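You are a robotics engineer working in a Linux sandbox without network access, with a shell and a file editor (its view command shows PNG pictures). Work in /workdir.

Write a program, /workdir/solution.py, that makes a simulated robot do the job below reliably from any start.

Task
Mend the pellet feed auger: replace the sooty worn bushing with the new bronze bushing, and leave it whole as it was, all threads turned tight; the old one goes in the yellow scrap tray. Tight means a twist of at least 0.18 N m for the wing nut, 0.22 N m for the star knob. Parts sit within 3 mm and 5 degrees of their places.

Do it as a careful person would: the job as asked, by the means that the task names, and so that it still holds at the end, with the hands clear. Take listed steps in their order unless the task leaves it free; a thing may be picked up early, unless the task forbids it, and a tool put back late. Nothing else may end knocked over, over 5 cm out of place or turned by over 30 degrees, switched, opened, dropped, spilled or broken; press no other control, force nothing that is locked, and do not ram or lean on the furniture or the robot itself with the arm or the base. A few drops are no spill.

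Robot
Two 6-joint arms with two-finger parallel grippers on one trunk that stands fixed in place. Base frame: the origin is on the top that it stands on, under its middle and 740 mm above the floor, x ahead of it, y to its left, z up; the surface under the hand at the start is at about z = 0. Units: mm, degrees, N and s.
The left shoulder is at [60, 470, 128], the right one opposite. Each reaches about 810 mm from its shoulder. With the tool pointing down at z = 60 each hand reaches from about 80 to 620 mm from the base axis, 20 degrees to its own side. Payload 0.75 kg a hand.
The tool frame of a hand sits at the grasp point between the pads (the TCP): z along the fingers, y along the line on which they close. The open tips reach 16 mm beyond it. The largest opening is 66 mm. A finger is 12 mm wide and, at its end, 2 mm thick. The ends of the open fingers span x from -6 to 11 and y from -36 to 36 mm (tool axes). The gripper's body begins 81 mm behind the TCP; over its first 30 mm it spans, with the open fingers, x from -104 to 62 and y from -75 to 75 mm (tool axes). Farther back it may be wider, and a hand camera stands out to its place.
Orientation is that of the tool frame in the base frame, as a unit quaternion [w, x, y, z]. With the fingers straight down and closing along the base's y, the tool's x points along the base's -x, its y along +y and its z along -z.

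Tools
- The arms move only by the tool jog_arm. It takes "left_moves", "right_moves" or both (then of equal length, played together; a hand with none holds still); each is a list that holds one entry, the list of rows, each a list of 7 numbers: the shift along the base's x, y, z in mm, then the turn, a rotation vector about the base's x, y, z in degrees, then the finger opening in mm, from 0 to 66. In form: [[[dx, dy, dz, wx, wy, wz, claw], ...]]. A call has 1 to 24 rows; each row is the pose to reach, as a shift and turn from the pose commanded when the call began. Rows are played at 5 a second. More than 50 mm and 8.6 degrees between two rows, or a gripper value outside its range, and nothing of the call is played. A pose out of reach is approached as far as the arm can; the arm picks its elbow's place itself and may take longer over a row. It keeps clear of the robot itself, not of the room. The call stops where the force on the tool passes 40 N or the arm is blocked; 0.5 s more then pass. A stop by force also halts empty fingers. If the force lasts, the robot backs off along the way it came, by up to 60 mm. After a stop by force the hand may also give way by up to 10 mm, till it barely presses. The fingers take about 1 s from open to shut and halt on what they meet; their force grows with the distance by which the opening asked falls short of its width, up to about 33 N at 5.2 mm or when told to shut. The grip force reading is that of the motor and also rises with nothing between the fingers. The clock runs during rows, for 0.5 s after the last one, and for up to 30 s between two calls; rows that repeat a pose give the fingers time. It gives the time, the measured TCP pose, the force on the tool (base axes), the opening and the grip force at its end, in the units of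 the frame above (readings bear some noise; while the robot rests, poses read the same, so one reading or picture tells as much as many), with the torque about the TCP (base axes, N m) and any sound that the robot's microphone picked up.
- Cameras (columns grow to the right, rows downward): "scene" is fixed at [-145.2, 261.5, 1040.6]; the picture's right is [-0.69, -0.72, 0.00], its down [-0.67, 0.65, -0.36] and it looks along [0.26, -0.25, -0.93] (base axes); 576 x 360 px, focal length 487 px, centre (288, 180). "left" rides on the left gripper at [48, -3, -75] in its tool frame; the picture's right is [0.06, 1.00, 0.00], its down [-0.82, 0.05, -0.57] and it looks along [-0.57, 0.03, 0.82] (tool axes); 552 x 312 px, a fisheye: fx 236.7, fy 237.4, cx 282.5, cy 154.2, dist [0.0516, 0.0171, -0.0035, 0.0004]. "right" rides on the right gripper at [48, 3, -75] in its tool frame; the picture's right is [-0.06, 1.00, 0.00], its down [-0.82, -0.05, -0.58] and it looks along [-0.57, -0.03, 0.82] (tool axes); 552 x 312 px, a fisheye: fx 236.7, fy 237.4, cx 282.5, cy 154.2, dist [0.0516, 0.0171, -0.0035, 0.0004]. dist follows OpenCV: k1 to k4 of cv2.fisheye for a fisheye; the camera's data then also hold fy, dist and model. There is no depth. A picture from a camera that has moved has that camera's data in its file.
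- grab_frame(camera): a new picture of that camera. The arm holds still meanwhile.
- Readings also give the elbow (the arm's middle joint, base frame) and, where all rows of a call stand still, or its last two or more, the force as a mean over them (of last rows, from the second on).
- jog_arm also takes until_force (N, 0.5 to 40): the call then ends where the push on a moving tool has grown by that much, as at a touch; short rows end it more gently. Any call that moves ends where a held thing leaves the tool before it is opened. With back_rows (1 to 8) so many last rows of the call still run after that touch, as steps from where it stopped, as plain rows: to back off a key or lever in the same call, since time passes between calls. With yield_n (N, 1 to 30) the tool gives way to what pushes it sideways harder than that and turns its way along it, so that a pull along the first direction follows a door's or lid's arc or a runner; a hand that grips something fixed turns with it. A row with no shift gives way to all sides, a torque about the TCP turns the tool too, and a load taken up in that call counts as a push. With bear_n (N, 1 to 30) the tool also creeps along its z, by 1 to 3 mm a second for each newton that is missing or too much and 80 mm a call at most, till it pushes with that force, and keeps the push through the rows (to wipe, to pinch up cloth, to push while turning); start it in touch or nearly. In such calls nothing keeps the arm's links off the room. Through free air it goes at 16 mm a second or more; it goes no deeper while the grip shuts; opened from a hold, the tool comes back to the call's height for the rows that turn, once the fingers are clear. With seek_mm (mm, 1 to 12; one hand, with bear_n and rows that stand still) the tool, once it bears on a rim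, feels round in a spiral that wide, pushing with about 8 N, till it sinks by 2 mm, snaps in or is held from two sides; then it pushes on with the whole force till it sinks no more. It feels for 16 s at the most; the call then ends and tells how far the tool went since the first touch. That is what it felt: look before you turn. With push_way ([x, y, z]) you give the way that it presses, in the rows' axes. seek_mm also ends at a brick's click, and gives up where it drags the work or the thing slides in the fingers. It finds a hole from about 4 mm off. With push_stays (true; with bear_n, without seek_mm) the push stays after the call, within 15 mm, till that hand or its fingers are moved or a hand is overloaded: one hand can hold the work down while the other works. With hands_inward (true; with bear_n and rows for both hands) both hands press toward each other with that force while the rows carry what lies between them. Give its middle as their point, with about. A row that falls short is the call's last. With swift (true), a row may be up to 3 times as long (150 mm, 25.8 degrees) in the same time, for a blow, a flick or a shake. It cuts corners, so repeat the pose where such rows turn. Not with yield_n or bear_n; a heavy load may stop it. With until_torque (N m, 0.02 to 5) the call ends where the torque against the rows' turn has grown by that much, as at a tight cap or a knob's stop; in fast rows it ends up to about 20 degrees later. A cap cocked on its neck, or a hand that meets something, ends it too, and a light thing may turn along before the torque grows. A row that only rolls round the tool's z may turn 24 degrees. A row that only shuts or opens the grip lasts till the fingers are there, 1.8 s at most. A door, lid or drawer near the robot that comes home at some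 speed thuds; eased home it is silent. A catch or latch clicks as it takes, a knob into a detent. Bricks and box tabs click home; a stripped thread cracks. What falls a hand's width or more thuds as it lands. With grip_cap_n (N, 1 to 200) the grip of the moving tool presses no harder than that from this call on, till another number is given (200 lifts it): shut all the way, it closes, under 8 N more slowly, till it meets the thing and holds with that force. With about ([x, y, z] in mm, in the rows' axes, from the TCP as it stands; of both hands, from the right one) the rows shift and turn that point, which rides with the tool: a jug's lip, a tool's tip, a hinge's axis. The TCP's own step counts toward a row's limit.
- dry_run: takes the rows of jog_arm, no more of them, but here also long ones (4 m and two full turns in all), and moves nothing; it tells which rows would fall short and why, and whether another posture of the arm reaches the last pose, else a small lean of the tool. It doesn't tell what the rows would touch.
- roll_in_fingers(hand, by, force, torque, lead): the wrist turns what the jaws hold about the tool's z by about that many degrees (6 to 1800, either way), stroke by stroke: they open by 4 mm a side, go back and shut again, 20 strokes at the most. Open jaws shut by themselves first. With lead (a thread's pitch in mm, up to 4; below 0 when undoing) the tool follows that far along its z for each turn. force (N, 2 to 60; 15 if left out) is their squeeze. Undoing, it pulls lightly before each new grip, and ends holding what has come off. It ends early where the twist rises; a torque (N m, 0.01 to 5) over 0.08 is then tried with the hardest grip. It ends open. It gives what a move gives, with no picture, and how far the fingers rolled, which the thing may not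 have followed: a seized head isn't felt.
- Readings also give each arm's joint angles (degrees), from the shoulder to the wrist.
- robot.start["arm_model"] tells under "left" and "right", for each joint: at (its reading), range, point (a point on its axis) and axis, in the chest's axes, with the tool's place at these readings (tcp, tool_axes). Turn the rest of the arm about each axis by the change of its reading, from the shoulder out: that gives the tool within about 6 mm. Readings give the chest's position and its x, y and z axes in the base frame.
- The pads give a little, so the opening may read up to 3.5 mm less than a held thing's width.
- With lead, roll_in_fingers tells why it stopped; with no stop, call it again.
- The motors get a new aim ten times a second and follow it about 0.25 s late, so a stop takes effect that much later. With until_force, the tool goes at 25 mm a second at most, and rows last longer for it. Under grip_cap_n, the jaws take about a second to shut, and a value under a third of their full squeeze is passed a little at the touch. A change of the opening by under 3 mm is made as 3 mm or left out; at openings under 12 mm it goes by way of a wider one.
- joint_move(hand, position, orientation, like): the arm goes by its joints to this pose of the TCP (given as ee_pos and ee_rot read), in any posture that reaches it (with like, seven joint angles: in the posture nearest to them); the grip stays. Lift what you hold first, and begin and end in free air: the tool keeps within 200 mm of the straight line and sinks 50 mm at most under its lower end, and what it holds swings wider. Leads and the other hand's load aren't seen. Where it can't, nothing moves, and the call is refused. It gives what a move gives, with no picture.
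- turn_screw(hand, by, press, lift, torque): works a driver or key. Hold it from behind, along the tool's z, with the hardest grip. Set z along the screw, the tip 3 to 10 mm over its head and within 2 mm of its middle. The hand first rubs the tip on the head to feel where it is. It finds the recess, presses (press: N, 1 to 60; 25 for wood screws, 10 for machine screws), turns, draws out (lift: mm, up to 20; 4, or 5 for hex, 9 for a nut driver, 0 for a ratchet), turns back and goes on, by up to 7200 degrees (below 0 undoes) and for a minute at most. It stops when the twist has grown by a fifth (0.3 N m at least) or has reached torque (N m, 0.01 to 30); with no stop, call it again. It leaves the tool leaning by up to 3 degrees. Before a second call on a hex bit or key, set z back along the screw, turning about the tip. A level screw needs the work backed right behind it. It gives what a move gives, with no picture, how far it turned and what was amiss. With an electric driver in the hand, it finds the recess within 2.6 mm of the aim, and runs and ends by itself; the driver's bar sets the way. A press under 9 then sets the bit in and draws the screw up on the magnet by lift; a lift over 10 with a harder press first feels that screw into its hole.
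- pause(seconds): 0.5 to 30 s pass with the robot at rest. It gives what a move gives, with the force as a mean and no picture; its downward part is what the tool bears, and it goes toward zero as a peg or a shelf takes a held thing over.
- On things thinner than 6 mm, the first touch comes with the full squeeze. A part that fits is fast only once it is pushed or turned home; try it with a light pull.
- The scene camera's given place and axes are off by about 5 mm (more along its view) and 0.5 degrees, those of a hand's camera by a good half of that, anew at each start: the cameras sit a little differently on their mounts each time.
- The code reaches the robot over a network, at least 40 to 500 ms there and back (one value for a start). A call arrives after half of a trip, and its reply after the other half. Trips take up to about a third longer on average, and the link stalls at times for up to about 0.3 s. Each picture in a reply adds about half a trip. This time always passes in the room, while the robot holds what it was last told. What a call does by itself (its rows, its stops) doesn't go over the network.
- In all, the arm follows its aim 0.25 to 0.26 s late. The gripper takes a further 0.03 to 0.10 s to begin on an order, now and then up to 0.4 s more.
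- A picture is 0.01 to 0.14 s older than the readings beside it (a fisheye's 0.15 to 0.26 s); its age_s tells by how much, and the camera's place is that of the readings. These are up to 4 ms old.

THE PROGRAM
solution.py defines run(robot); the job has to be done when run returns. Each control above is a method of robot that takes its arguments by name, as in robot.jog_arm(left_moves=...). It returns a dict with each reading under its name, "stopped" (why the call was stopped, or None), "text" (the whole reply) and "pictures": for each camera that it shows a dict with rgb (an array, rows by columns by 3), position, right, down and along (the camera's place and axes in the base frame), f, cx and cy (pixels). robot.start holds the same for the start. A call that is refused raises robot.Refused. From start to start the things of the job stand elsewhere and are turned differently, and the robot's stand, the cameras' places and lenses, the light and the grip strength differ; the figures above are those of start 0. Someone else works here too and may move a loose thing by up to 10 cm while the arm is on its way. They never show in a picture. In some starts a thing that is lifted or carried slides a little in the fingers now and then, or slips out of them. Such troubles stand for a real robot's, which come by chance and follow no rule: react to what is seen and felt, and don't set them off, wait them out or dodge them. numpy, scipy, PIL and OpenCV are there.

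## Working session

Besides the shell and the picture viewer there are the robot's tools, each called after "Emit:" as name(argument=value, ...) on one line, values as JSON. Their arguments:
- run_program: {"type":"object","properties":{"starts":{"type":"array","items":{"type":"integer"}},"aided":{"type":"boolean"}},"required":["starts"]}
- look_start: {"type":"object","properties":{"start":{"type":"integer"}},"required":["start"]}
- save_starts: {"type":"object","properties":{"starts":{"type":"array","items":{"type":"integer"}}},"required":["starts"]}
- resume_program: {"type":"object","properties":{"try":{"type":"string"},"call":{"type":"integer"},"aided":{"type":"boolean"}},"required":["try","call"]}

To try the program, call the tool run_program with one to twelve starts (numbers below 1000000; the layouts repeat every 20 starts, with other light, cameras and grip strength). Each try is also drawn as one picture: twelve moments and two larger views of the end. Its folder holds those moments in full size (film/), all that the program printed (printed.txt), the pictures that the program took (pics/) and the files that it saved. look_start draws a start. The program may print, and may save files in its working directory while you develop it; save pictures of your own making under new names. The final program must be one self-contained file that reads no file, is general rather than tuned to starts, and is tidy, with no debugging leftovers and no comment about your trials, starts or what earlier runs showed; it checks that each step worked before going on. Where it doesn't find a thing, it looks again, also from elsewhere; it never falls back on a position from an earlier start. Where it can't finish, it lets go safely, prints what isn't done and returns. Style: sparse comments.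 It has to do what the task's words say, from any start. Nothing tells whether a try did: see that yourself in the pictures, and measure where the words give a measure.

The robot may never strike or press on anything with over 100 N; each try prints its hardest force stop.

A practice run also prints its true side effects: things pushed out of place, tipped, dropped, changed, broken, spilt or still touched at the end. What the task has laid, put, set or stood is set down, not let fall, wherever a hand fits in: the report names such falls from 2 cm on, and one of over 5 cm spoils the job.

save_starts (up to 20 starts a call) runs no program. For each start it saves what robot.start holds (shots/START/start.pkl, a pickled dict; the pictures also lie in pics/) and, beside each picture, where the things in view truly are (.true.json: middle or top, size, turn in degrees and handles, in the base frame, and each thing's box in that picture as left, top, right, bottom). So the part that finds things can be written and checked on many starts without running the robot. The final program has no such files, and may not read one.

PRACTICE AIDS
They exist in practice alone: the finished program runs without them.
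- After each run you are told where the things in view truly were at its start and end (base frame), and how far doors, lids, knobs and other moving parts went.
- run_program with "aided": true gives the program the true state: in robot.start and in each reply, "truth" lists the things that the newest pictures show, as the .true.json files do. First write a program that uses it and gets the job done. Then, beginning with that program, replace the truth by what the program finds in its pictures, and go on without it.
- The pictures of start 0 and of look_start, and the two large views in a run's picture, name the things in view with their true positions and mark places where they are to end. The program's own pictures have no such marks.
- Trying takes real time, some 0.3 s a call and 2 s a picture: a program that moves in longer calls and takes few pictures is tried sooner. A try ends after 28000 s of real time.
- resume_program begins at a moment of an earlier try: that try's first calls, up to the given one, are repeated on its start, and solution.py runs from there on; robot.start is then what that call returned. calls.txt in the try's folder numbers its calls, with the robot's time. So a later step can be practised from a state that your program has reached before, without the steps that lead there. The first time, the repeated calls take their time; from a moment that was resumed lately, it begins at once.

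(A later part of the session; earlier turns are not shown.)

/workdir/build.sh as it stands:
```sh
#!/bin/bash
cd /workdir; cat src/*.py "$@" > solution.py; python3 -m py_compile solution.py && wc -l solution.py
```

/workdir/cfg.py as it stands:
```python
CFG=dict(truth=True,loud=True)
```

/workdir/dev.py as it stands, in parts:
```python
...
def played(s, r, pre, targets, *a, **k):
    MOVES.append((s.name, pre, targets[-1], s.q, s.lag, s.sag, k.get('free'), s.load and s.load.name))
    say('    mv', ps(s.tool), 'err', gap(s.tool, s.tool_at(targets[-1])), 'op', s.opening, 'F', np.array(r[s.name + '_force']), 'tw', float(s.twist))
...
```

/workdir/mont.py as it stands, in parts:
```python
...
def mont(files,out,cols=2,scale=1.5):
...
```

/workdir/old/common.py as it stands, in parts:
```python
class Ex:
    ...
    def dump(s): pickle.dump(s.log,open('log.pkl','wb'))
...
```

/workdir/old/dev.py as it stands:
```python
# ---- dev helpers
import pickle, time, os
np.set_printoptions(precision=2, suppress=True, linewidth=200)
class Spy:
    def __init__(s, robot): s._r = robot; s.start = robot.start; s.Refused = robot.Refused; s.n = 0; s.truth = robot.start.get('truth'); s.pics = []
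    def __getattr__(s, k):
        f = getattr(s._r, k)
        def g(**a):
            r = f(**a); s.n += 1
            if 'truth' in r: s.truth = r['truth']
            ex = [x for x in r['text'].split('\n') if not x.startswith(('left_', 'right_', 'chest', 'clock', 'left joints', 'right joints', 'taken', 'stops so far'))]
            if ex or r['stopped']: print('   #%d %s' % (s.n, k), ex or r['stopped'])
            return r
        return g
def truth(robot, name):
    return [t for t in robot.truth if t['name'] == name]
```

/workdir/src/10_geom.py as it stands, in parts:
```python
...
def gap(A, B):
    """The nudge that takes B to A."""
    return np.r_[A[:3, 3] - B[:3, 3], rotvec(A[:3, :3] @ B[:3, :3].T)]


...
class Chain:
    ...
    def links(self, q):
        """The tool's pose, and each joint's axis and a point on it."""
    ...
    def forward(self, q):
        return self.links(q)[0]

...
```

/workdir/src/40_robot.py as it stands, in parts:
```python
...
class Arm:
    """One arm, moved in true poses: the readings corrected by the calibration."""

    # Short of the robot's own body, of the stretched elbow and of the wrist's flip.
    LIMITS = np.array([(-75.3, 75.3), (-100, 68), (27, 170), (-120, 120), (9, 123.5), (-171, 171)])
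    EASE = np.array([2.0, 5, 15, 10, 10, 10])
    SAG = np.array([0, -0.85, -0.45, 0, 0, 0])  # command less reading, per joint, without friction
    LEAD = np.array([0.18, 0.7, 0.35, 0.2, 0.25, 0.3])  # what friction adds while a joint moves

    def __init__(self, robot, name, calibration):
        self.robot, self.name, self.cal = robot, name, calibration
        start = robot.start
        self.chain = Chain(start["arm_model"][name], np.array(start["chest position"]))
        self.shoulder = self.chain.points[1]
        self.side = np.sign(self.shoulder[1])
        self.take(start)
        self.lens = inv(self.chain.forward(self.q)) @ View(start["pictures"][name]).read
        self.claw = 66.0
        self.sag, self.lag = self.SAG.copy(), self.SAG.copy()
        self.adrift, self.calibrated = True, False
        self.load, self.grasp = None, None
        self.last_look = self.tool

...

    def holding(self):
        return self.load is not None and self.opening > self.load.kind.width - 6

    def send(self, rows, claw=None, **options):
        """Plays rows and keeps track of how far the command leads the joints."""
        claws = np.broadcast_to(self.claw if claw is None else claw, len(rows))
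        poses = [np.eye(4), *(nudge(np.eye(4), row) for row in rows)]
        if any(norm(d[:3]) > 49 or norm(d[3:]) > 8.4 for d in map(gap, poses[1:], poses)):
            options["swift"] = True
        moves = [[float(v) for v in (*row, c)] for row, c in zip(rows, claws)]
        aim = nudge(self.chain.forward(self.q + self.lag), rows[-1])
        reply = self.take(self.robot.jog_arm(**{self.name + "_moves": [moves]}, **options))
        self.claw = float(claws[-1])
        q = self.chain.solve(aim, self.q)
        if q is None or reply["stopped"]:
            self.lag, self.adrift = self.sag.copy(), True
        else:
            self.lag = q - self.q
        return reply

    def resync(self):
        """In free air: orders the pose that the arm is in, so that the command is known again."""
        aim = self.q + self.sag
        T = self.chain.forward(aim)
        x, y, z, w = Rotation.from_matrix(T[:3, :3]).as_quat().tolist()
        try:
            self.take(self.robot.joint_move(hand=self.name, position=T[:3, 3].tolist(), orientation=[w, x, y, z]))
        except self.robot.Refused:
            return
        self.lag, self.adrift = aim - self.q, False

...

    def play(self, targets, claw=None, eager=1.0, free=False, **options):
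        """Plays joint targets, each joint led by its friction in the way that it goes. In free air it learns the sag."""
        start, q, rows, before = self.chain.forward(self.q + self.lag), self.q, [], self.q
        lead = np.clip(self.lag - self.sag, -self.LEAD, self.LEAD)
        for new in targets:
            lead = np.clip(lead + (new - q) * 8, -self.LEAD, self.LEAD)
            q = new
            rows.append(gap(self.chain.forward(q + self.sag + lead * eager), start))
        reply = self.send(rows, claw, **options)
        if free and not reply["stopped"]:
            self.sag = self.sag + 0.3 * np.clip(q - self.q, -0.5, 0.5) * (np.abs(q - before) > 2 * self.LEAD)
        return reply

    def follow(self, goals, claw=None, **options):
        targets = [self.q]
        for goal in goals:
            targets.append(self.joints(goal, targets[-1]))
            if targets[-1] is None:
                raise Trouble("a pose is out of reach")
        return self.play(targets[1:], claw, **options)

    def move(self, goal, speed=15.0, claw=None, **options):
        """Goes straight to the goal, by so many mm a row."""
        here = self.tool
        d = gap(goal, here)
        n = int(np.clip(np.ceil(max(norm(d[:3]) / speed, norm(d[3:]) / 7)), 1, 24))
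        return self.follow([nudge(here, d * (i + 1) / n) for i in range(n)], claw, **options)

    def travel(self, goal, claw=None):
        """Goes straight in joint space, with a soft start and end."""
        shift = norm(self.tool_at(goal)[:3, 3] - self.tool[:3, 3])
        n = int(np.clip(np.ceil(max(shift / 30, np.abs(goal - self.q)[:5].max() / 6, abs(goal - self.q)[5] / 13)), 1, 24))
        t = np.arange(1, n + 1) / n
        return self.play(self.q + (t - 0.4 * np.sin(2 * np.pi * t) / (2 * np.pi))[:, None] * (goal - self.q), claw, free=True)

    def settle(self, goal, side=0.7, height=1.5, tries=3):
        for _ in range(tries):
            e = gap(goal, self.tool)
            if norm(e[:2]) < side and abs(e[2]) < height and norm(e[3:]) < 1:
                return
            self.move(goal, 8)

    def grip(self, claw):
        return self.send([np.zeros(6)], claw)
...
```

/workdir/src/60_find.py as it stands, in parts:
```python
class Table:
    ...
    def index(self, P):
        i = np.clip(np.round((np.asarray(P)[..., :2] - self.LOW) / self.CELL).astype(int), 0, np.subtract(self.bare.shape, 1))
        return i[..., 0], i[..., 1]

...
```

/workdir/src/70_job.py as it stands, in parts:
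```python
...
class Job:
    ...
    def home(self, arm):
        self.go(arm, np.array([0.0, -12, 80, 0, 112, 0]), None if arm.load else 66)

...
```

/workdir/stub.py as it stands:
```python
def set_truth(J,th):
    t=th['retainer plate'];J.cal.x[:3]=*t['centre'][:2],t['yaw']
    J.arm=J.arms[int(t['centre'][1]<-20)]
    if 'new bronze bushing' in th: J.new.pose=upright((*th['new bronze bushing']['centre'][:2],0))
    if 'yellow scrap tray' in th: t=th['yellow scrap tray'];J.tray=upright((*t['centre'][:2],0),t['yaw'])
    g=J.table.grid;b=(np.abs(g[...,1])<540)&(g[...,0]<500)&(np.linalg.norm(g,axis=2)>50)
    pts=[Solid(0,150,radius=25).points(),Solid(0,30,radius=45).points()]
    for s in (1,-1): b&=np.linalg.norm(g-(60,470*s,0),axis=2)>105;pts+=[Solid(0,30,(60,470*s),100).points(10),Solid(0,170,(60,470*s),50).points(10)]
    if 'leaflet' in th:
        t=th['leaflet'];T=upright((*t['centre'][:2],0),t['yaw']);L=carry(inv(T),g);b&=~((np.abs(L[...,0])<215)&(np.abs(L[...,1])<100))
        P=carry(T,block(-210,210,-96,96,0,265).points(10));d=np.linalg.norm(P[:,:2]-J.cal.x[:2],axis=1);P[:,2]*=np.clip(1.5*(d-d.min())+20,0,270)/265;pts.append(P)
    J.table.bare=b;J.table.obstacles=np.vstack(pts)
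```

View /tmp/a.png

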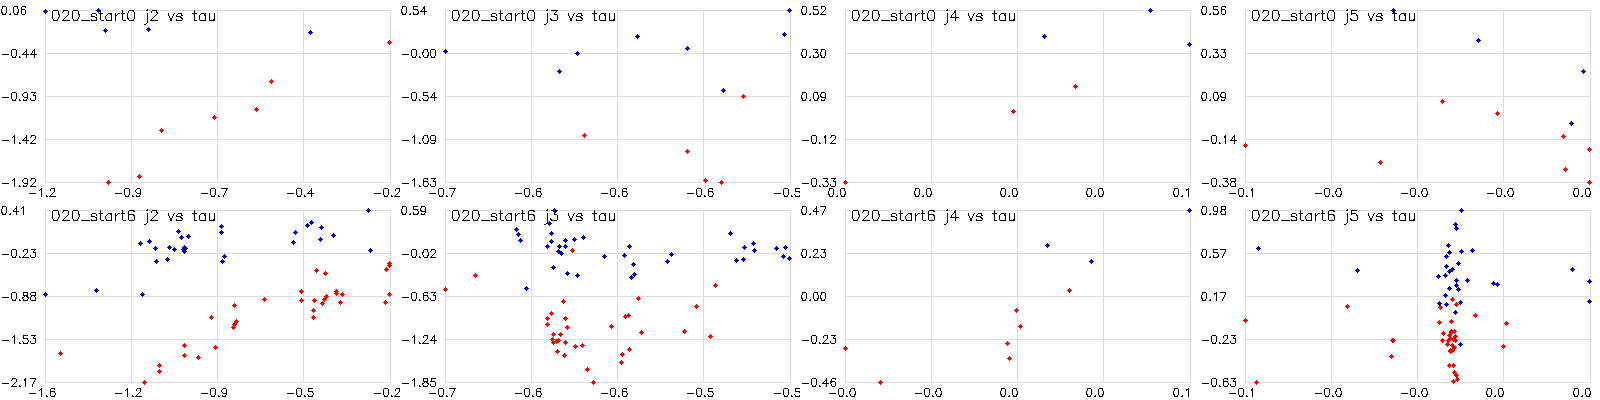

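```bash
cd /workdir; grep -l "left the tool" runs/*/printed.txt runs/*/calls.txt 2>/dev/null; grep -h -B6 -A3 "left the tool" runs/*/printed.txt | cut -c1-200 | head -40
python3 - <<'E'
import re
s=open('src/40_robot.py').read()
s=s.replace('''    SAG = np.array([0, -0.85, -0.45, 0, 0, 0])  # command less reading, per joint, without friction
    LEAD = np.array([0.18, 0.7, 0.35, 0.2, 0.25, 0.3])  # what friction adds while a joint moves
''','''    FRICTION = np.array([0.15, 0.25, 0.55, 0.22, 0.28, 0.25])
''')
s=s.replace('''        self.sag, self.lag = self.SAG.copy(), self.SAG.copy()
''','''        self.learned = np.zeros((2, 6))
        self.lag = self.band(self.q).mean(0)
''')
s=s.replace('''    def holding(self):''','''    def band(self, q):
        """Command less reading of each joint as it turns down and as it turns up: its sag, less and plus its friction."""
        T, axes, points = self.chain.links(q)
        masses, load = np.array([points[2], points[4], T[:3, 3]]), np.zeros(6)
        for i in (1, 2):
            load[i] = axes[i] @ np.cross((0.6, 0.6, 0.4) @ (masses - points[i]), Z) / 500
        friction = self.FRICTION + (0, 0.5 * abs(load[1]), 0, 0, 0, 0)
        return 0.92 * load + np.array([-friction, friction]) + self.learned

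    def holding(self):''')
s=s.replace("self.lag, self.adrift = self.sag.copy(), True","self.lag, self.adrift = self.band(self.q).mean(0), True")
s=s.replace("aim = self.q + self.sag\n","aim = self.q + self.band(self.q).mean(0)\n")
a=s.index("    def play(");b=s.index("    def follow(")
s=s[:a]+'''    def play(self, targets, claw=None, eager=1.0, learn=0.0, **options):
        """Plays joint targets, each joint led by its friction in the way that it goes. In free air it can learn that lead."""
        start, q, rows = self.chain.forward(self.q + self.lag), self.q, []
        low, high = self.band(q)
        way = np.clip(2 * (self.lag - low) / np.maximum(high - low, 0.1) - 1, -1, 1)
        for new in targets:
            way = np.clip(way + (new - q) * 14, -1, 1)
            q = new
            low, high = self.band(q)
            rows.append(gap(self.chain.forward(q + (low + high + (high - low) * way * eager) / 2), start))
        reply = self.send(rows, claw, **options)
        if learn and not self.adrift:
            shares = np.clip([0.5 - way, 0.5 + way], 0, 1)
            self.learned = np.clip(self.learned + learn * shares * np.clip(q - self.q, -0.5, 0.5), -0.7, 0.7)
        return reply

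'''+s[b:]
s=s.replace("claw, free=True)","claw, learn=0.25)")
s=s.replace('''            self.move(goal, 8)

    def grip''','''            self.move(goal, 8, learn=0.6)

    def approach(self, goal, speed=10.0, side=0.8, height=1.0):
        self.move(goal, speed, learn=0.6)
        self.settle(goal, side, height)

    def grip''')
open('src/40_robot.py','w').write(s)
E
```

```text
(no output)
```

```bash
cd /workdir; python3 - <<'E'
from lib import *
L=load('020_start6');L0=load('020_start0')
mont([e['rgb'][:,:,::-1] for e in [L[0],L0[0]]+L[1:2]+L[5:10]+L0[5:9]],'/tmp/a.png',3,1)
print([e['tag'] for e in L[:12]])
E
cat mont.py
```

```text
['scene', '8', '11', '14', '17', '20', '23', '26', '29', '32', '35', '69']
import sys, cv2, numpy as np, os
def mont(files,out,cols=2,scale=1.5):
    ims=[]
    for f in files:
        im=cv2.imread(f) if isinstance(f,str) else f
        im=cv2.resize(im,None,fx=scale,fy=scale,interpolation=cv2.INTER_CUBIC)
        if isinstance(f,str): cv2.putText(im,os.path.basename(f),(5,im.shape[0]-8),0,0.5,(0,255,0),1)
        ims.append(im)
    H=max(i.shape[0] for i in ims);W=max(i.shape[1] for i in ims)
    ims=[cv2.copyMakeBorder(i,0,H-i.shape[0],0,W-i.shape[1],0) for i in ims]
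    while len(ims)%cols: ims.append(np.zeros_like(ims[0]))
    cv2.imwrite(out,np.vstack([np.hstack(ims[i:i+cols]) for i in range(0,len(ims),cols)]))
if __name__=='__main__':
    mont(sys.argv[4:],sys.argv[1],int(sys.argv[2]),float(sys.argv[3]))
```

View /tmp/a.png

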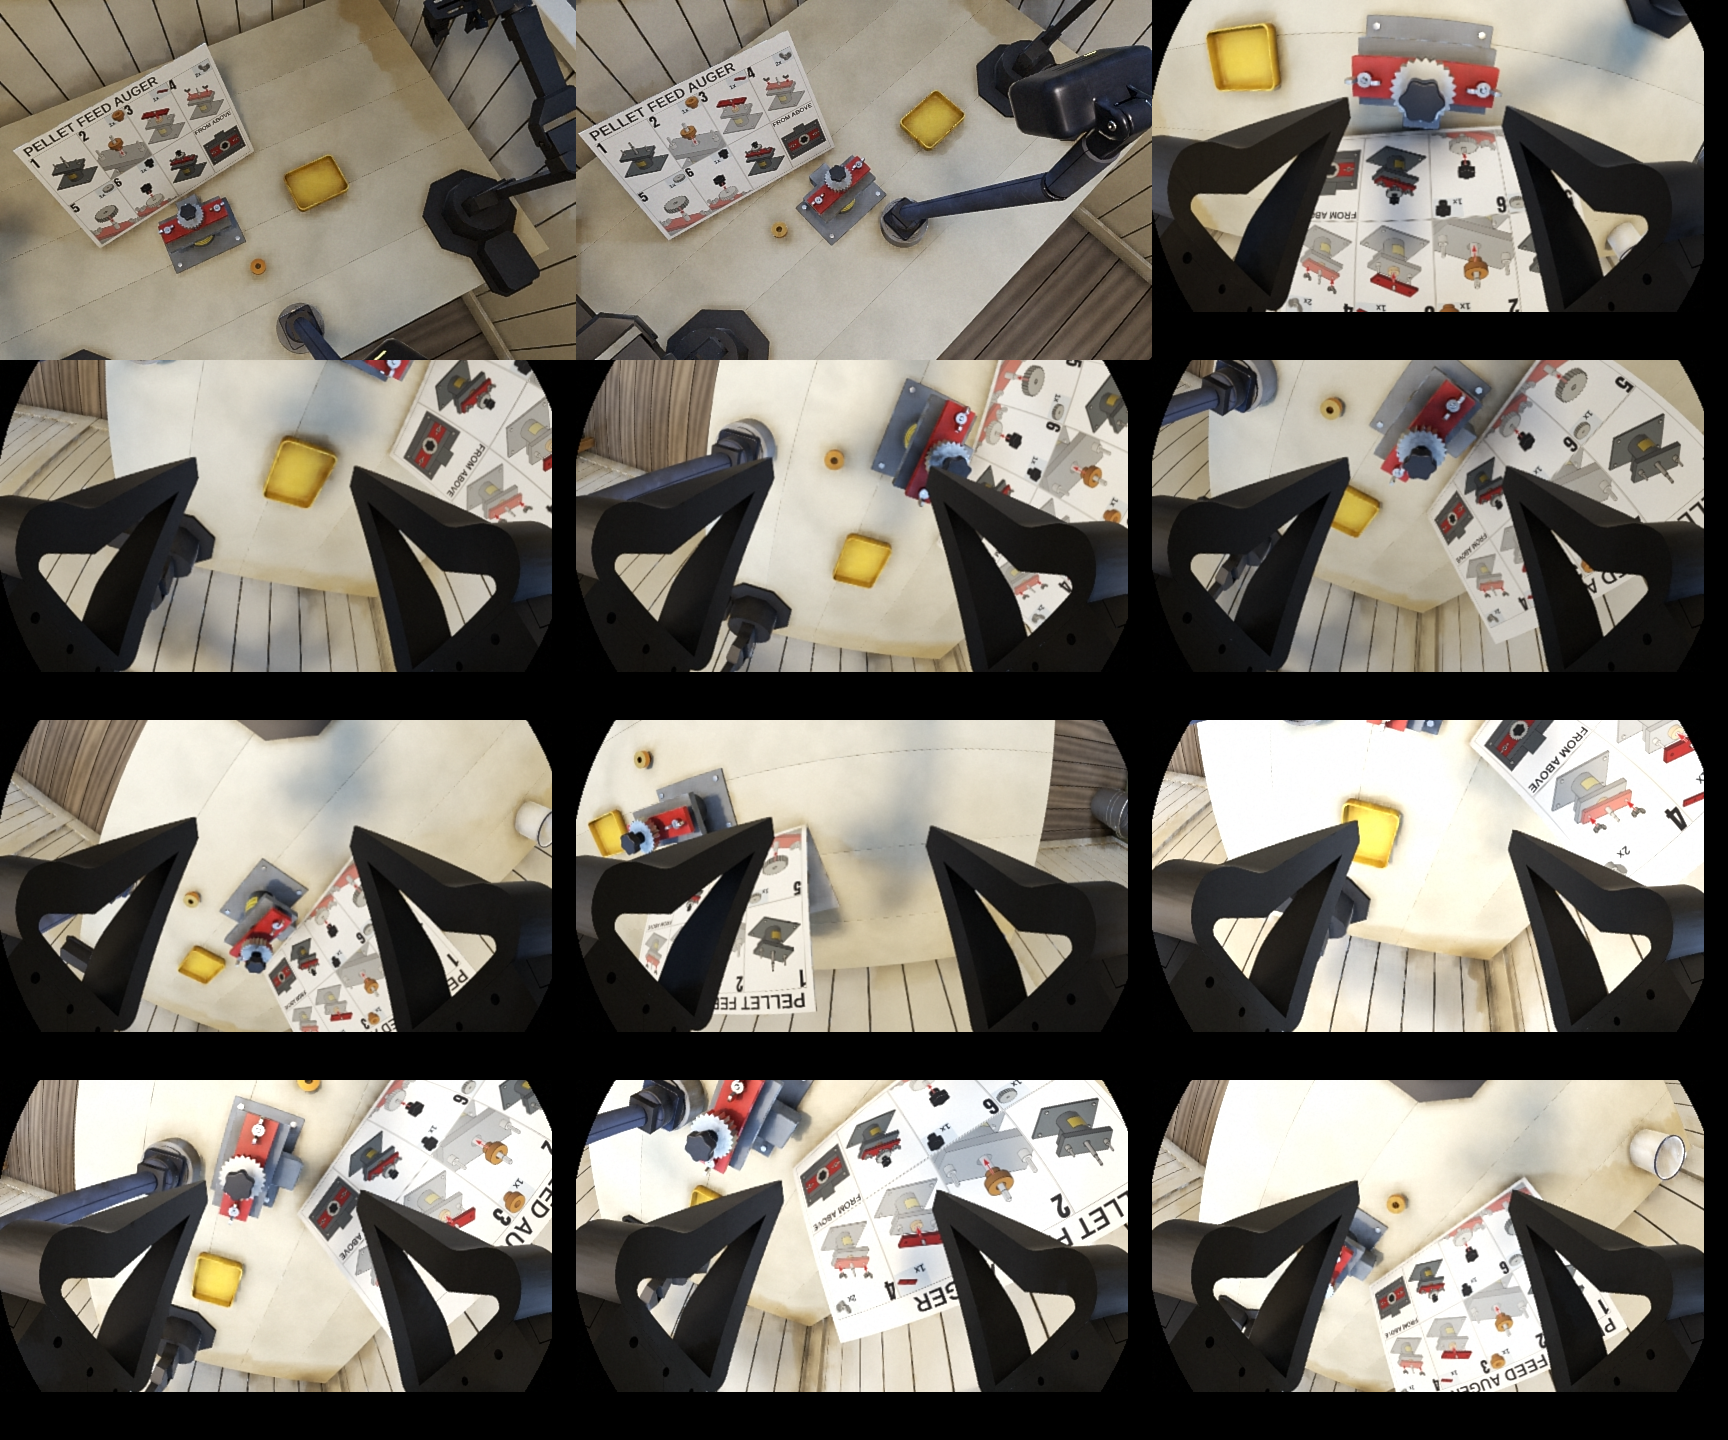

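```bash
cd /workdir; grep -il "held thing\|left the\|slipp" runs/*/*.txt; for f in $(grep -il "held thing\|left the" runs/*/*.txt); do echo $f; grep -i -B7 -A5 "held thing\|left the" $f | cut -c1-220 | head -30; done; ls runs
```

```text
runs/020_start0/printed.txt
runs/020_start0/trace.txt
runs/020_start0/trace.txt
69 140s     mv [143.2  60.9 194.4] y-179 t12 err [ 0.5  0.1  3.4 -0.2 -0.1  0.5] op 29.20 F [ 1.8 -3.6  5.9] tw 0.04
70 143s     mv [151.3  61.8 195.6] y1 t11 err [ 8.6  1.   4.5 -0.8 -0.8  0.8] op 29.20 F [2.2 3.  0. ] tw -0.03
71 144s     mv [151.3  61.9 195.1] y2 t12 err [ 8.6  1.  -2.9  0.2 -0.5  1.5] op 29.20 F [ 0.9  9.5 -5.3] tw 0.02
72 145s     mv [151.2  61.6 193.2] y1 t12 err [ 8.5  0.8  2.2 -0.2 -0.4  0.9] op 29.20 F [ 6.4 -8.2  8.2] tw 0.00
73 149s     mv [141.8  61.4 191.9] y-179 t12 err [-0.8  0.6  0.8  0.2  0.1  0.4] op 32.40 F [ 2.6 -5.9  8. ] tw 0.06
74 150s ! jog_arm ['stopped in row 7 (left hand): the force on the tool passed its limit at 40 N (the readings are from after the stop); ']
74 150s     mv [141.8  45.6 194.2] y-97 t12 err [ -0.9 -15.2   3.2 -22.2  -3.9 -94.6] op 24.80 F [ 1.3 -4.9  2.8] tw -0.09
75 152s ! jog_arm ['stopped in row 6 (left hand): the held thing left the tool; ']
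75 152s     mv [143.8  54.1 198.2] y-57 t11 err [  1.1  -6.7   0.2 -13.2  -2.2 -56.1] op 0.00 F [ 1.2 -1.3 -1.4] tw 0.01
76 153s     mv [144.   54.9 216.8] y-56 t11 err [ 0.3  0.8 -1.4  0.3  0.1  0.3] op 0.00 F [-2.2  3.8 -5.8] tw 0.02
76 153s FAILED 1 take off the star knob Lost('the star knob slipped out of the fingers')
Traceback (most recent call last):
  File "solution.py", line 1364, in run
002_start1
003_start13
004_start13
005_start19
005_start3
006_start0
006_start1
007_start13
008_start3
009_start3
010_start3
011_start3
012_start3
013_start3
014_start3
015_start3
016_start3
017_start3
018_start3
019_start3
020_start0
020_start6
```

```bash
cd /workdir; grep -n -i "op 0\.0\|opening 0\|op=0\| 0\.0 .*op" runs/0[01]*/printed.txt | head -10 | cut -c1-200; head -5 runs/019_start3/calls.txt | cut -c1-200; for f in runs/*/printed.txt; do echo $f $(wc -l < $f) $(tail -n 1 $f | cut -c1-120); done
```

```text
runs/015_start3/printed.txt:3:15 over t 690.1 at [282.94 108.87 167.57] -89.5 tilt [0.27 0.37] op 0.0 F [ 3.2 -6.2  1.7] [0.24 0.17 0.01] lag [ 0.2  -0.7  -0.63 -0.75  0.21 -0.03]
runs/015_start3/printed.txt:5:16 down t 692.2 at [282.66 109.67 165.64] -89.4 tilt [-0.59  2.24] op 0.0 F [-1.3  2.3 -2.7] [-0.11 -0.1  -0.02] lag [0. 0. 0. 0. 0. 0.]
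runs/015_start3/printed.txt:7:17 down t 694.2 at [282.64 109.57 165.7 ] -89.4 tilt [-1.41  2.57] op 0.0 F [-0.2  1.2  0.4] [ 0.15  0.1  -0.04] lag [0. 0. 0. 0. 0. 0.]
runs/015_start3/printed.txt:9:18 down t 696.2 at [282.71 109.56 165.78] -89.3 tilt [-2.04  3.55] op 0.0 F [-1.2 -0.4 -0.8] [0.15 0.1  0.  ] lag [0. 0. 0. 0. 0. 0.]
runs/015_start3/printed.txt:40:89 turned 5 t 779.1 at [302.59  60.46 103.83] -87.9 tilt [-0.87  0.39] op 0.0 F [ 7.4 -3.6  7.6] [0.04 0.33 0.11] lag [ 2.07  0.36  0.92  0.38  0.33 -0.73]
runs/015_start3/printed.txt:43:96 turned 6 t 791.4 at [303.13  65.7  102.02] -88.1 tilt [-0.65 -0.27] op 0.0 F [ 0.7 11.8 -0.1] [-0.36 -0.05  0.03] lag [ 2.4   0.81 -0.54  0.95  0.8  -0.17]
runs/015_start3/printed.txt:46:103 turned 7 t 803.7 at [304.05  66.73 100.04] -87.5 tilt [-0.75 -0.36] op 0.0 F [2.1 9.  0.3] [ 0.11 -0.06  0.05] lag [ 2.53  0.7  -0.49  0.96  0.5  -0.56]
runs/015_start3/printed.txt:49:111 turned 8 t 823.7 at [304.67  66.02  99.11] -88.8 tilt [-0.8  -0.27] op 0.0 F [ 1.6 10.3  2.4] [-0.09 -0.08 -0.06] lag [ 2.45  0.6  -0.09  0.98  0.2   0.62]
runs/015_start3/printed.txt:52:119 turned 9 t 843.8 at [304.7   66.45  98.21] -88.1 tilt [-0.65 -0.11] op 0.0 F [2.8 9.4 2.9] [0.24 0.11 0.02] lag [ 2.57  0.7  -0.26  0.86  0.28  0.14]
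runs/015_start3/printed.txt:55:127 turned 10 t 862.9 at [305.23  66.95  97.65] -88.3 tilt [-0.48 -0.59] op 0.0 F [ 0.2 12.3  3.8] [-0.12 -0.07 -0.01] lag [ 2.66  0.65 -0.06  0.89 -0.06  0.3 ]
1 1.3 s jog_arm
2 1.4 s grab_frame
3 3.3 s jog_arm
4 3.4 s grab_frame
5 5.2 s jog_arm
runs/003_start13/printed.txt 47 cmd [np.float64(432.0), np.float64(188.0), 280] got [402.0, 286.8, 275.4] [ 0.05 10.86 -0.22] None [] 0.51 46.3
runs/004_start13/printed.txt 0
runs/005_start19/printed.txt 93 chest axes: [[1.0, 0.0, 0.0], [0.0, 1.0, 0.0], [0.0, 0.0, 1.0]]
runs/005_start3/printed.txt 0
runs/006_start0/printed.txt 34 right (285, -10, 200) {'every row is in reach': ''}
runs/006_start1/printed.txt 34 right (285, -10, 200) {'every row is in reach': ''}
runs/007_start13/printed.txt 0
runs/008_start3/printed.txt 35 [{'name': 'star knob', 'centre': [285.0, 110.0, 169.0], 'size': [34.0, 31.0, 29.0], 'yaw': 166.0, 'tilt': 0, 'foot_top_z
runs/009_start3/printed.txt 488 CHECKPOINT n2 425
runs/010_start3/printed.txt 47 CHECKPOINT bush 71
runs/011_start3/printed.txt 21 43 pic 19 stud None True (0.56, 318) corr [ 0.48 -0.15 -0.14 -0.06 -0.06 -0.03] tool [284.13 166.99 149.48] op 66.1
runs/012_start3/printed.txt 42 804
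runs/013_start3/printed.txt 42 stops so far: 1, the hardest at 40 N
runs/014_start3/printed.txt 48 TRUTH [([284.0, 110.0, 111.0], -90.0, 0)]
runs/015_start3/printed.txt 88 TRUTH [([155.0, 340.0, 10.0], -53.0, 0), ([285.0, 55.0, 129.0], -33.0, 0)]
runs/016_start3/printed.txt 4 [{'name': 'retainer plate', 'centre': [384.0, 278.0, 212.0], 'size': [140.0, 40.0, 10.0], 'yaw': -91.0, 'tilt': 0, 'foot
runs/017_start3/printed.txt 53 TRUTH [([155.0, 340.0, 10.0], -53.0, 0), ([285.0, 55.0, 126.0], 46.0, 0)]
runs/018_start3/printed.txt 61 43.2 0.16 29.4 | 39.5 0.24 29.4 | 35.7 0.29 29.4 | 31.9 0.34 29.4 | 28.4 0.4 29.4 | 25.1 0.5 29.4 | 21.7 0.54 29.4 | 18.
runs/019_start3/printed.txt 35 TRUTH [([285.0, 110.0, 172.0], 89.0, 0)]
runs/020_start0/printed.txt 5 real 89 s, cpu 6 s
runs/020_start6/printed.txt 21 real 556 s, cpu 37 s
```

```bash
cd /workdir; head -8 runs/015_start3/printed.txt | cut -c1-250; tail -22 runs/014_start3/printed.txt | cut -c1-200; head -20 runs/015_start3/calls.txt; tail -5 runs/014_start3/calls.txt
```

```text
4 pic 0 over None True (0.97, 108) corr [-0.18 -0.24 -0.04 -0.05  0.04 -0.07]
15 pic 1 over None True (0.96, 109) corr [ 0.06 -0.08 -0.09 -0.02 -0.01 -0.05]
15 over t 690.1 at [282.94 108.87 167.57] -89.5 tilt [0.27 0.37] op 0.0 F [ 3.2 -6.2  1.7] [0.24 0.17 0.01] lag [ 0.2  -0.7  -0.63 -0.75  0.21 -0.03]
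   #16 jog_arm stopped in row 7 (left hand): the force on the tool passed its limit at 45 N (the readings are from after the stop); the commanded pose is now the measured one ['stopped in row 7 (left hand): the force on the tool passed its limit at 4
16 down t 692.2 at [282.66 109.67 165.64] -89.4 tilt [-0.59  2.24] op 0.0 F [-1.3  2.3 -2.7] [-0.11 -0.1  -0.02] lag [0. 0. 0. 0. 0. 0.]
   #17 jog_arm stopped in row 8 (left hand): the force on the tool passed its limit at 47 N (the readings are from after the stop); the commanded pose is now the measured one ['stopped in row 8 (left hand): the force on the tool passed its limit at 4
17 down t 694.2 at [282.64 109.57 165.7 ] -89.4 tilt [-1.41  2.57] op 0.0 F [-0.2  1.2  0.4] [ 0.15  0.1  -0.04] lag [0. 0. 0. 0. 0. 0.]
   #18 jog_arm stopped in row 8 (left hand): the force on the tool passed its limit at 44 N (the readings are from after the stop); the commanded pose is now the measured one ['stopped in row 8 (left hand): the force on the tool passed its limit at 4
     TRUTH [([286.0, 110.0, 94.0], 158.0, 0)]
48 pic 9 done None True (0.91, 308) corr [-0.02 -0.17 -0.14 -0.07  0.03 -0.09]
     TRUTH [([286.0, 110.0, 94.0], 158.0, 0)]
found [380.75 278.89   0.48] -88.77635637925428 0.9956896551724138
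miss [ 0.11 -0.83 -0.01 -0.21 -0.09 -0.19]
held [ 0.61  0.41 15.92] 0.6439024390243903 39.5
held [-0.45 -0.27  0.81  0.08 -0.44 -0.3 ] 0.9710144927536232
CHECKPOINT heldplate 59
63 pic 13 over None True (0.97, 92) corr [-0.06 -0.23 -0.07 -0.05  0.01 -0.05]
69 pic 14 over None True (0.95, 97) corr [-0.1  -0.05 -0.13 -0.02  0.01 -0.03]
69 over t 686.3 at [284.19 110.36 169.88] -89.3 tilt [ 0.18 -0.03] op 39.5 F [ 0.8 -1.9 -4.4] [ 0.19  0.05 -0.05] lag [-0.2  -0.77 -0.12  0.24 -0.33  0.07]
70 down t 687.7 at [284.63 110.79 160.25] -89.6 tilt [-0.22  0.05] op 39.5 F [ 4.4 -6.5  3.2] [0.24 0.19 0.  ] lag [ 0.08 -0.45  0.3  -0.23 -0.25  0.02]
71 down t 688.9 at [284.68 110.87 148.47] -89.2 tilt [ 0.26 -0.12] op 39.5 F [-0.5 -0.1  2.5] [0.25 0.06 0.02] lag [-0.12  0.43  0.36  0.16 -0.23  0.08]
72 down t 689.9 at [283.91 110.98 141.96] -89.5 tilt [-0.06 -0.27] op 39.5 F [-0.1 -1.   2.7] [0.19 0.2  0.03] lag [ 0.12  0.39  0.41 -0.06 -0.34 -0.36]
73 down t 690.9 at [284.21 110.8  131.83] -89.5 tilt [-0.06 -0.11] op 39.5 F [-0.9 -0.7  3.5] [ 0.29  0.09 -0.03] lag [-0.31  0.5   0.21  0.4  -0.11 -0.25]
74 down t 691.6 at [284.58 110.41 127.32] -89.3 tilt [ 0.02 -0.19] op 39.5 F [-0.4 -0.2  2.9] [ 0.24  0.09 -0.06] lag [-0.14  0.44  0.26  0.21 -0.05  0.11]
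75 down t 692.4 at [283.85 110.81 125.32] -89.3 tilt [ 0.11 -0.27] op 39.5 F [ 4.6 -8.4 -0.4] [ 0.23  0.14 -0.03] lag [-0.21 -0.86  0.44  0.18 -0.35 -0.44]
76 down t 693.4 at [285.12 109.83 120.52] -89.3 tilt [-0.2   0.39] op 39.5 F [ 1.7 -3.5  1.6] [0.24 0.14 0.01] lag [-0.25 -0.06  0.39  0.25  0.05 -0.37]
77 down t 694.5 at [284.07 109.68 110.23] -89.7 tilt [-0.21  0.06] op 39.5 F [ 1.1 -0.3  3.7] [0.18 0.22 0.05] lag [ 0.03  0.57  0.15  0.02  0.12 -0.33]
78 down t 695.5 at [283.93 109.79 107.31] -89.6 tilt [-0.04  0.22] op 39.5 F [ 1.4 -1.4 13.3] [ 0.65  0.11 -0.06] lag [-0.26  0.88  0.68  0.25 -0.6   0.24]
80 pic 15 seated None True (0.9, 116) corr [ 0.15 -0.15 -0.4   0.    0.01 -0.09]
     TRUTH [([284.0, 110.0, 111.0], -90.0, 0)]
1 1.3 s jog_arm
2 1.4 s grab_frame
3 3.3 s jog_arm
4 3.4 s grab_frame
5 5.2 s jog_arm
6 5.2 s grab_frame
7 7.0 s jog_arm
8 7.0 s grab_frame
9 8.2 s jog_arm
10 10.4 s jog_arm
11 10.4 s grab_frame
12 11.8 s jog_arm
13 12.5 s jog_arm
14 13.3 s jog_arm
15 14.1 s jog_arm
16 15.2 s jog_arm
17 15.3 s grab_frame
18 19.1 s jog_arm
19 20.3 s jog_arm
20 21.1 s jog_arm
572 693.4 s jog_arm
573 694.5 s jog_arm
574 695.5 s jog_arm
575 696.5 s pause
576 696.6 s grab_frame
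```

```bash
cd /workdir; sed -i 's/k.get(.free.), s.load/k.get("learn"), s.load/; s/s.lag, s.sag,/s.lag, s.learned,/' dev.py
cat > collect.py <<'E'

import pickle
def run(robot):
    job=Job(robot)
    for arm in job.arms: job.home(arm)
    r=robot.grab_frame(camera='scene')
    th={}
    for x in (robot.start,r):
        for t in x.get('truth') or []: th[t['name']]=t
    pickle.dump((r['pictures']['scene'],th,[a.q for a in job.arms],robot.start),open('scene.pkl','wb'))
E
./build.sh collect.py
```

```text
1297 solution.py
```

Emit:
run_program(starts=[20,21,22,23,24,25,26,27,28,29,30,31], aided=true)

```text
start 20: the program ran to its end; ended at 8 s after 5 calls; force stops 0; side effects: none; picture: runs/021_start20/film.png
truly, at the start (base frame, mm): new bronze bushing middle [176.0, 203.0, 12.0], turned 128.0 degrees; retainer plate middle [135.0, 60.0, 111.0], turned -90.0 degrees; drive gear middle [135.0, 60.0, 143.0], turned -90.0 degrees; wing nut middle [135.0, 115.0, 126.0], turned -90.0 degrees; wing nut middle [135.0, 5.0, 126.0], turned -90.0 degrees; star knob middle [135.0, 60.0, 164.0], turned -90.0 degrees; yellow scrap tray inside top [130.0, -230.0, 4.0], turned -90.0 degrees; leaflet middle [380.0, 165.0, 133.0], turned -102.0 degrees; yellow scrap tray middle [130.0, -230.0, 13.0], turned -90.0 degrees
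truly, at the end (base frame, mm): new bronze bushing middle [176.0, 203.0, 12.0], turned 128.0 degrees; retainer plate middle [135.0, 60.0, 111.0], turned -90.0 degrees; drive gear middle [135.0, 60.0, 143.0], turned -90.0 degrees; wing nut middle [135.0, 115.0, 126.0], turned -90.0 degrees; wing nut middle [135.0, 5.0, 126.0], turned -90.0 degrees; star knob middle [135.0, 60.0, 164.0], turned -90.0 degrees; yellow scrap tray inside top [130.0, -230.0, 4.0], turned -90.0 degrees; enamel mug middle [500.0, 640.0, 40.0], turned 50.0 degrees; leaflet middle [380.0, 165.0, 133.0], turned -102.0 degrees

start 21: the program ran to its end; ended at 7 s after 5 calls; force stops 0; side effects: none; picture: runs/021_start21/film.png
truly, at the start (base frame, mm): new bronze bushing middle [286.0, -25.0, 12.0], turned 1.0 degrees; retainer plate middle [115.0, -110.0, 111.0], turned 90.0 degrees; drive gear middle [115.0, -110.0, 143.0], turned 90.0 degrees; wing nut middle [115.0, -165.0, 126.0], turned 90.0 degrees; wing nut middle [115.0, -55.0, 126.0], turned 90.0 degrees; star knob middle [115.0, -110.0, 164.0], turned 90.0 degrees; yellow scrap tray inside top [120.0, 180.0, 4.0], turned 90.0 degrees
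truly, at the end (base frame, mm): new bronze bushing middle [286.0, -25.0, 12.0], turned 1.0 degrees; retainer plate middle [115.0, -110.0, 111.0], turned 90.0 degrees; drive gear middle [115.0, -110.0, 143.0], turned 90.0 degrees; wing nut middle [115.0, -165.0, 126.0], turned 90.0 degrees; wing nut middle [115.0, -55.0, 126.0], turned 90.0 degrees; star knob middle [115.0, -110.0, 164.0], turned 90.0 degrees; sooty worn bushing middle [115.0, -110.0, 94.0], turned 90.0 degrees; yellow scrap tray inside top [120.0, 180.0, 4.0], turned 90.0 degrees

start 22: the program ran to its end; ended at 6 s after 5 calls; force stops 0; side effects: none; picture: runs/021_start22/film.png
truly, at the start (base frame, mm): new bronze bushing middle [193.0, -47.0, 12.0], turned 150.0 degrees; retainer plate middle [285.0, 110.0, 111.0], turned -90.0 degrees; drive gear middle [285.0, 110.0, 143.0], turned -90.0 degrees; wing nut middle [285.0, 165.0, 126.0], turned -90.0 degrees; wing nut middle [285.0, 55.0, 126.0], turned -90.0 degrees; star knob middle [285.0, 110.0, 164.0], turned -90.0 degrees; yellow scrap tray inside top [280.0, -180.0, 4.0], turned -90.0 degrees; leaflet middle [576.0, 183.0, 133.0], turned -91.0 degrees; yellow scrap tray middle [280.0, -180.0, 13.0], turned -90.0 degrees
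truly, at the end (base frame, mm): new bronze bushing middle [193.0, -47.0, 12.0], turned 150.0 degrees; retainer plate middle [285.0, 110.0, 111.0], turned -90.0 degrees; drive gear middle [285.0, 110.0, 143.0], turned -90.0 degrees; wing nut middle [285.0, 165.0, 126.0], turned -90.0 degrees; wing nut middle [285.0, 55.0, 126.0], turned -90.0 degrees; star knob middle [285.0, 110.0, 164.0], turned -90.0 degrees; yellow scrap tray inside top [280.0, -180.0, 4.0], turned -90.0 degrees; yellow scrap tray middle [280.0, -180.0, 13.0], turned -90.0 degrees

start 23: the program ran to its end; ended at 8 s after 5 calls; force stops 0; side effects: none; picture: runs/021_start23/film.png
truly, at the start (base frame, mm): new bronze bushing middle [182.0, 14.0, 12.0], turned 159.0 degrees; retainer plate middle [285.0, 110.0, 111.0], turned -90.0 degrees; drive gear middle [285.0, 110.0, 143.0], turned -90.0 degrees; wing nut middle [285.0, 165.0, 126.0], turned -90.0 degrees; wing nut middle [285.0, 55.0, 126.0], turned -90.0 degrees; star knob middle [285.0, 110.0, 164.0], turned -90.0 degrees; yellow scrap tray inside top [280.0, -180.0, 4.0], turned -90.0 degrees; yellow scrap tray middle [280.0, -180.0, 13.0], turned -90.0 degrees; leaflet middle [567.0, 61.0, 133.0], turned -80.0 degrees
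truly, at the end (base frame, mm): new bronze bushing middle [182.0, 14.0, 12.0], turned 159.0 degrees; retainer plate middle [285.0, 110.0, 111.0], turned -90.0 degrees; drive gear middle [285.0, 110.0, 143.0], turned -90.0 degrees; wing nut middle [285.0, 165.0, 126.0], turned -90.0 degrees; wing nut middle [285.0, 55.0, 126.0], turned -90.0 degrees; star knob middle [285.0, 110.0, 164.0], turned -90.0 degrees; yellow scrap tray inside top [280.0, -180.0, 4.0], turned -90.0 degrees

start 24: the program ran to its end; ended at 6 s after 5 calls; force stops 0; side effects: none; picture: runs/021_start24/film.png
truly, at the start (base frame, mm): new bronze bushing middle [139.0, 188.0, 12.0], turned 147.0 degrees; retainer plate middle [285.0, 110.0, 111.0], turned -90.0 degrees; drive gear middle [285.0, 110.0, 143.0], turned -90.0 degrees; wing nut middle [285.0, 165.0, 126.0], turned -90.0 degrees; wing nut middle [285.0, 55.0, 126.0], turned -90.0 degrees; star knob middle [285.0, 110.0, 164.0], turned -90.0 degrees; yellow scrap tray inside top [280.0, -180.0, 4.0], turned -90.0 degrees; leaflet middle [468.0, 236.0, 133.0], turned -83.0 degrees; yellow scrap tray middle [280.0, -180.0, 13.0], turned -90.0 degrees
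truly, at the end (base frame, mm): new bronze bushing middle [139.0, 188.0, 12.0], turned 147.0 degrees; retainer plate middle [285.0, 110.0, 111.0], turned -90.0 degrees; drive gear middle [285.0, 110.0, 143.0], turned -90.0 degrees; wing nut middle [285.0, 165.0, 126.0], turned -90.0 degrees; wing nut middle [285.0, 55.0, 126.0], turned -90.0 degrees; star knob middle [285.0, 110.0, 164.0], turned -90.0 degrees; yellow scrap tray inside top [280.0, -180.0, 4.0], turned -90.0 degrees; leaflet middle [468.0, 236.0, 133.0], turned -83.0 degrees

start 25: the program ran to its end; ended at 6 s after 5 calls; force stops 0; side effects: none; picture: runs/021_start25/film.png
truly, at the start (base frame, mm): new bronze bushing middle [117.0, 107.0, 12.0], turned 124.0 degrees; retainer plate middle [285.0, 110.0, 111.0], turned -90.0 degrees; drive gear middle [285.0, 110.0, 143.0], turned -90.0 degrees; wing nut middle [285.0, 165.0, 126.0], turned -90.0 degrees; wing nut middle [285.0, 55.0, 126.0], turned -90.0 degrees; star knob middle [285.0, 110.0, 164.0], turned -90.0 degrees; yellow scrap tray inside top [231.0, -97.0, 4.0], turned 95.0 degrees; leaflet middle [549.0, 212.0, 133.0], turned -79.0 degrees; yellow scrap tray middle [231.0, -97.0, 13.0], turned 95.0 degrees
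truly, at the end (base frame, mm): new bronze bushing middle [117.0, 107.0, 12.0], turned 124.0 degrees; retainer plate middle [285.0, 110.0, 111.0], turned -90.0 degrees; drive gear middle [285.0, 110.0, 143.0], turned -90.0 degrees; wing nut middle [285.0, 165.0, 126.0], turned -90.0 degrees; wing nut middle [285.0, 55.0, 126.0], turned -90.0 degrees; star knob middle [285.0, 110.0, 164.0], turned -90.0 degrees; yellow scrap tray inside top [231.0, -97.0, 4.0], turned 95.0 degrees; leaflet middle [549.0, 212.0, 133.0], turned -79.0 degrees

start 26: the program ran to its end; ended at 7 s after 5 calls; force stops 0; side effects: none; picture: runs/021_start26/film.png
truly, at the start (base frame, mm): new bronze bushing middle [158.0, 25.0, 12.0], turned -103.0 degrees; retainer plate middle [285.0, 110.0, 111.0], turned -90.0 degrees; drive gear middle [285.0, 110.0, 143.0], turned -90.0 degrees; wing nut middle [285.0, 165.0, 126.0], turned -90.0 degrees; wing nut middle [285.0, 55.0, 126.0], turned -90.0 degrees; star knob middle [285.0, 110.0, 164.0], turned -90.0 degrees; yellow scrap tray inside top [280.0, -180.0, 4.0], turned -90.0 degrees; leaflet middle [483.0, 138.0, 133.0], turned -81.0 degrees; yellow scrap tray middle [280.0, -180.0, 13.0], turned -90.0 degrees
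truly, at the end (base frame, mm): new bronze bushing middle [158.0, 25.0, 12.0], turned -103.0 degrees; retainer plate middle [285.0, 110.0, 111.0], turned -90.0 degrees; drive gear middle [285.0, 110.0, 143.0], turned -90.0 degrees; wing nut middle [285.0, 165.0, 126.0], turned -90.0 degrees; wing nut middle [285.0, 55.0, 126.0], turned -90.0 degrees; star knob middle [285.0, 110.0, 164.0], turned -90.0 degrees; yellow scrap tray inside top [280.0, -180.0, 4.0], turned -90.0 degrees; leaflet middle [483.0, 138.0, 133.0], turned -81.0 degrees

start 27: the program ran to its end; ended at 5 s after 5 calls; force stops 0; side effects: none; picture: runs/021_start27/film.png
truly, at the start (base frame, mm): new bronze bushing middle [323.0, -29.0, 12.0], turned -108.0 degrees; retainer plate middle [285.0, 110.0, 111.0], turned -90.0 degrees; drive gear middle [285.0, 110.0, 143.0], turned -90.0 degrees; wing nut middle [285.0, 165.0, 126.0], turned -90.0 degrees; wing nut middle [285.0, 55.0, 126.0], turned -90.0 degrees; star knob middle [285.0, 110.0, 164.0], turned -90.0 degrees; yellow scrap tray inside top [174.0, -91.0, 4.0], turned -33.0 degrees; leaflet middle [500.0, 131.0, 133.0], turned -94.0 degrees
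truly, at the end (base frame, mm): new bronze bushing middle [323.0, -29.0, 12.0], turned -108.0 degrees; retainer plate middle [285.0, 110.0, 111.0], turned -90.0 degrees; drive gear middle [285.0, 110.0, 143.0], turned -90.0 degrees; wing nut middle [285.0, 165.0, 126.0], turned -90.0 degrees; wing nut middle [285.0, 55.0, 126.0], turned -90.0 degrees; star knob middle [285.0, 110.0, 164.0], turned -90.0 degrees; yellow scrap tray inside top [174.0, -91.0, 4.0], turned -33.0 degrees

start 28: the program ran to its end; ended at 6 s after 5 calls; force stops 0; side effects: none; picture: runs/021_start28/film.png
truly, at the start (base frame, mm): new bronze bushing middle [297.0, 65.0, 12.0], turned 111.0 degrees; retainer plate middle [185.0, 110.0, 111.0], turned -90.0 degrees; drive gear middle [185.0, 110.0, 143.0], turned -90.0 degrees; wing nut middle [185.0, 165.0, 126.0], turned -90.0 degrees; wing nut middle [185.0, 55.0, 126.0], turned -90.0 degrees; star knob middle [185.0, 110.0, 164.0], turned -90.0 degrees; yellow scrap tray inside top [180.0, -180.0, 4.0], turned -90.0 degrees; leaflet middle [490.0, 181.0, 133.0], turned -92.0 degrees; yellow scrap tray middle [180.0, -180.0, 13.0], turned -90.0 degrees
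truly, at the end (base frame, mm): new bronze bushing middle [297.0, 65.0, 12.0], turned 111.0 degrees; retainer plate middle [185.0, 110.0, 111.0], turned -90.0 degrees; drive gear middle [185.0, 110.0, 143.0], turned -90.0 degrees; wing nut middle [185.0, 165.0, 126.0], turned -90.0 degrees; wing nut middle [185.0, 55.0, 126.0], turned -90.0 degrees; star knob middle [185.0, 110.0, 164.0], turned -90.0 degrees; yellow scrap tray inside top [180.0, -180.0, 4.0], turned -90.0 degrees; leaflet middle [490.0, 181.0, 133.0], turned -92.0 degrees; enamel mug middle [550.0, 690.0, 40.0], turned 50.0 degrees

start 29: the program ran to its end; ended at 5 s after 5 calls; force stops 0; side effects: none; picture: runs/021_start29/film.png
truly, at the start (base frame, mm): new bronze bushing middle [119.0, 221.0, 12.0], turned 69.0 degrees; retainer plate middle [185.0, 110.0, 111.0], turned -90.0 degrees; drive gear middle [185.0, 110.0, 143.0], turned -90.0 degrees; wing nut middle [185.0, 165.0, 126.0], turned -90.0 degrees; wing nut middle [185.0, 55.0, 126.0], turned -90.0 degrees; star knob middle [185.0, 110.0, 164.0], turned -90.0 degrees; yellow scrap tray inside top [180.0, -180.0, 4.0], turned -90.0 degrees; leaflet middle [483.0, 54.0, 133.0], turned -104.0 degrees; yellow scrap tray middle [180.0, -180.0, 13.0], turned -90.0 degrees
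truly, at the end (base frame, mm): new bronze bushing middle [119.0, 221.0, 12.0], turned 69.0 degrees; retainer plate middle [185.0, 110.0, 111.0], turned -90.0 degrees; drive gear middle [185.0, 110.0, 143.0], turned -90.0 degrees; wing nut middle [185.0, 165.0, 126.0], turned -90.0 degrees; wing nut middle [185.0, 55.0, 126.0], turned -90.0 degrees; star knob middle [185.0, 110.0, 164.0], turned -90.0 degrees; yellow scrap tray inside top [180.0, -180.0, 4.0], turned -90.0 degrees

start 30: the program ran to its end; ended at 9 s after 5 calls; force stops 0; side effects: none; picture: runs/021_start30/film.png
truly, at the start (base frame, mm): new bronze bushing middle [301.0, 160.0, 12.0], turned 121.0 degrees; retainer plate middle [285.0, 10.0, 111.0], turned -90.0 degrees; drive gear middle [285.0, 10.0, 143.0], turned -90.0 degrees; wing nut middle [285.0, 65.0, 126.0], turned -90.0 degrees; wing nut middle [285.0, -45.0, 126.0], turned -90.0 degrees; star knob middle [285.0, 10.0, 164.0], turned -90.0 degrees; yellow scrap tray inside top [144.0, -152.0, 4.0], turned -176.0 degrees; yellow scrap tray middle [144.0, -152.0, 13.0], turned -176.0 degrees; leaflet middle [570.0, -118.0, 133.0], turned -71.0 degrees
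truly, at the end (base frame, mm): new bronze bushing middle [301.0, 160.0, 12.0], turned 121.0 degrees; retainer plate middle [285.0, 10.0, 111.0], turned -90.0 degrees; drive gear middle [285.0, 10.0, 143.0], turned -90.0 degrees; wing nut middle [285.0, 65.0, 126.0], turned -90.0 degrees; wing nut middle [285.0, -45.0, 126.0], turned -90.0 degrees; star knob middle [285.0, 10.0, 164.0], turned -90.0 degrees; yellow scrap tray inside top [144.0, -152.0, 4.0], turned -176.0 degrees

start 31: the program ran to its end; ended at 8 s after 5 calls; force stops 0; side effects: none; picture: runs/021_start31/film.png
truly, at the start (base frame, mm): new bronze bushing middle [157.0, -35.0, 12.0], turned -12.0 degrees; retainer plate middle [185.0, 110.0, 111.0], turned -90.0 degrees; drive gear middle [185.0, 110.0, 143.0], turned -90.0 degrees; wing nut middle [185.0, 165.0, 126.0], turned -90.0 degrees; wing nut middle [185.0, 55.0, 126.0], turned -90.0 degrees; star knob middle [185.0, 110.0, 164.0], turned -90.0 degrees; yellow scrap tray inside top [180.0, -180.0, 4.0], turned -90.0 degrees; leaflet middle [448.0, 233.0, 133.0], turned -106.0 degrees; yellow scrap tray middle [180.0, -180.0, 13.0], turned -90.0 degrees
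truly, at the end (base frame, mm): new bronze bushing middle [157.0, -35.0, 12.0], turned -12.0 degrees; retainer plate middle [185.0, 110.0, 111.0], turned -90.0 degrees; drive gear middle [185.0, 110.0, 143.0], turned -90.0 degrees; wing nut middle [185.0, 165.0, 126.0], turned -90.0 degrees; wing nut middle [185.0, 55.0, 126.0], turned -90.0 degrees; star knob middle [185.0, 110.0, 164.0], turned -90.0 degrees; yellow scrap tray inside top [180.0, -180.0, 4.0], turned -90.0 degrees; leaflet middle [448.0, 233.0, 133.0], turned -106.0 degrees; enamel mug middle [550.0, 690.0, 40.0], turned 50.0 degrees
```

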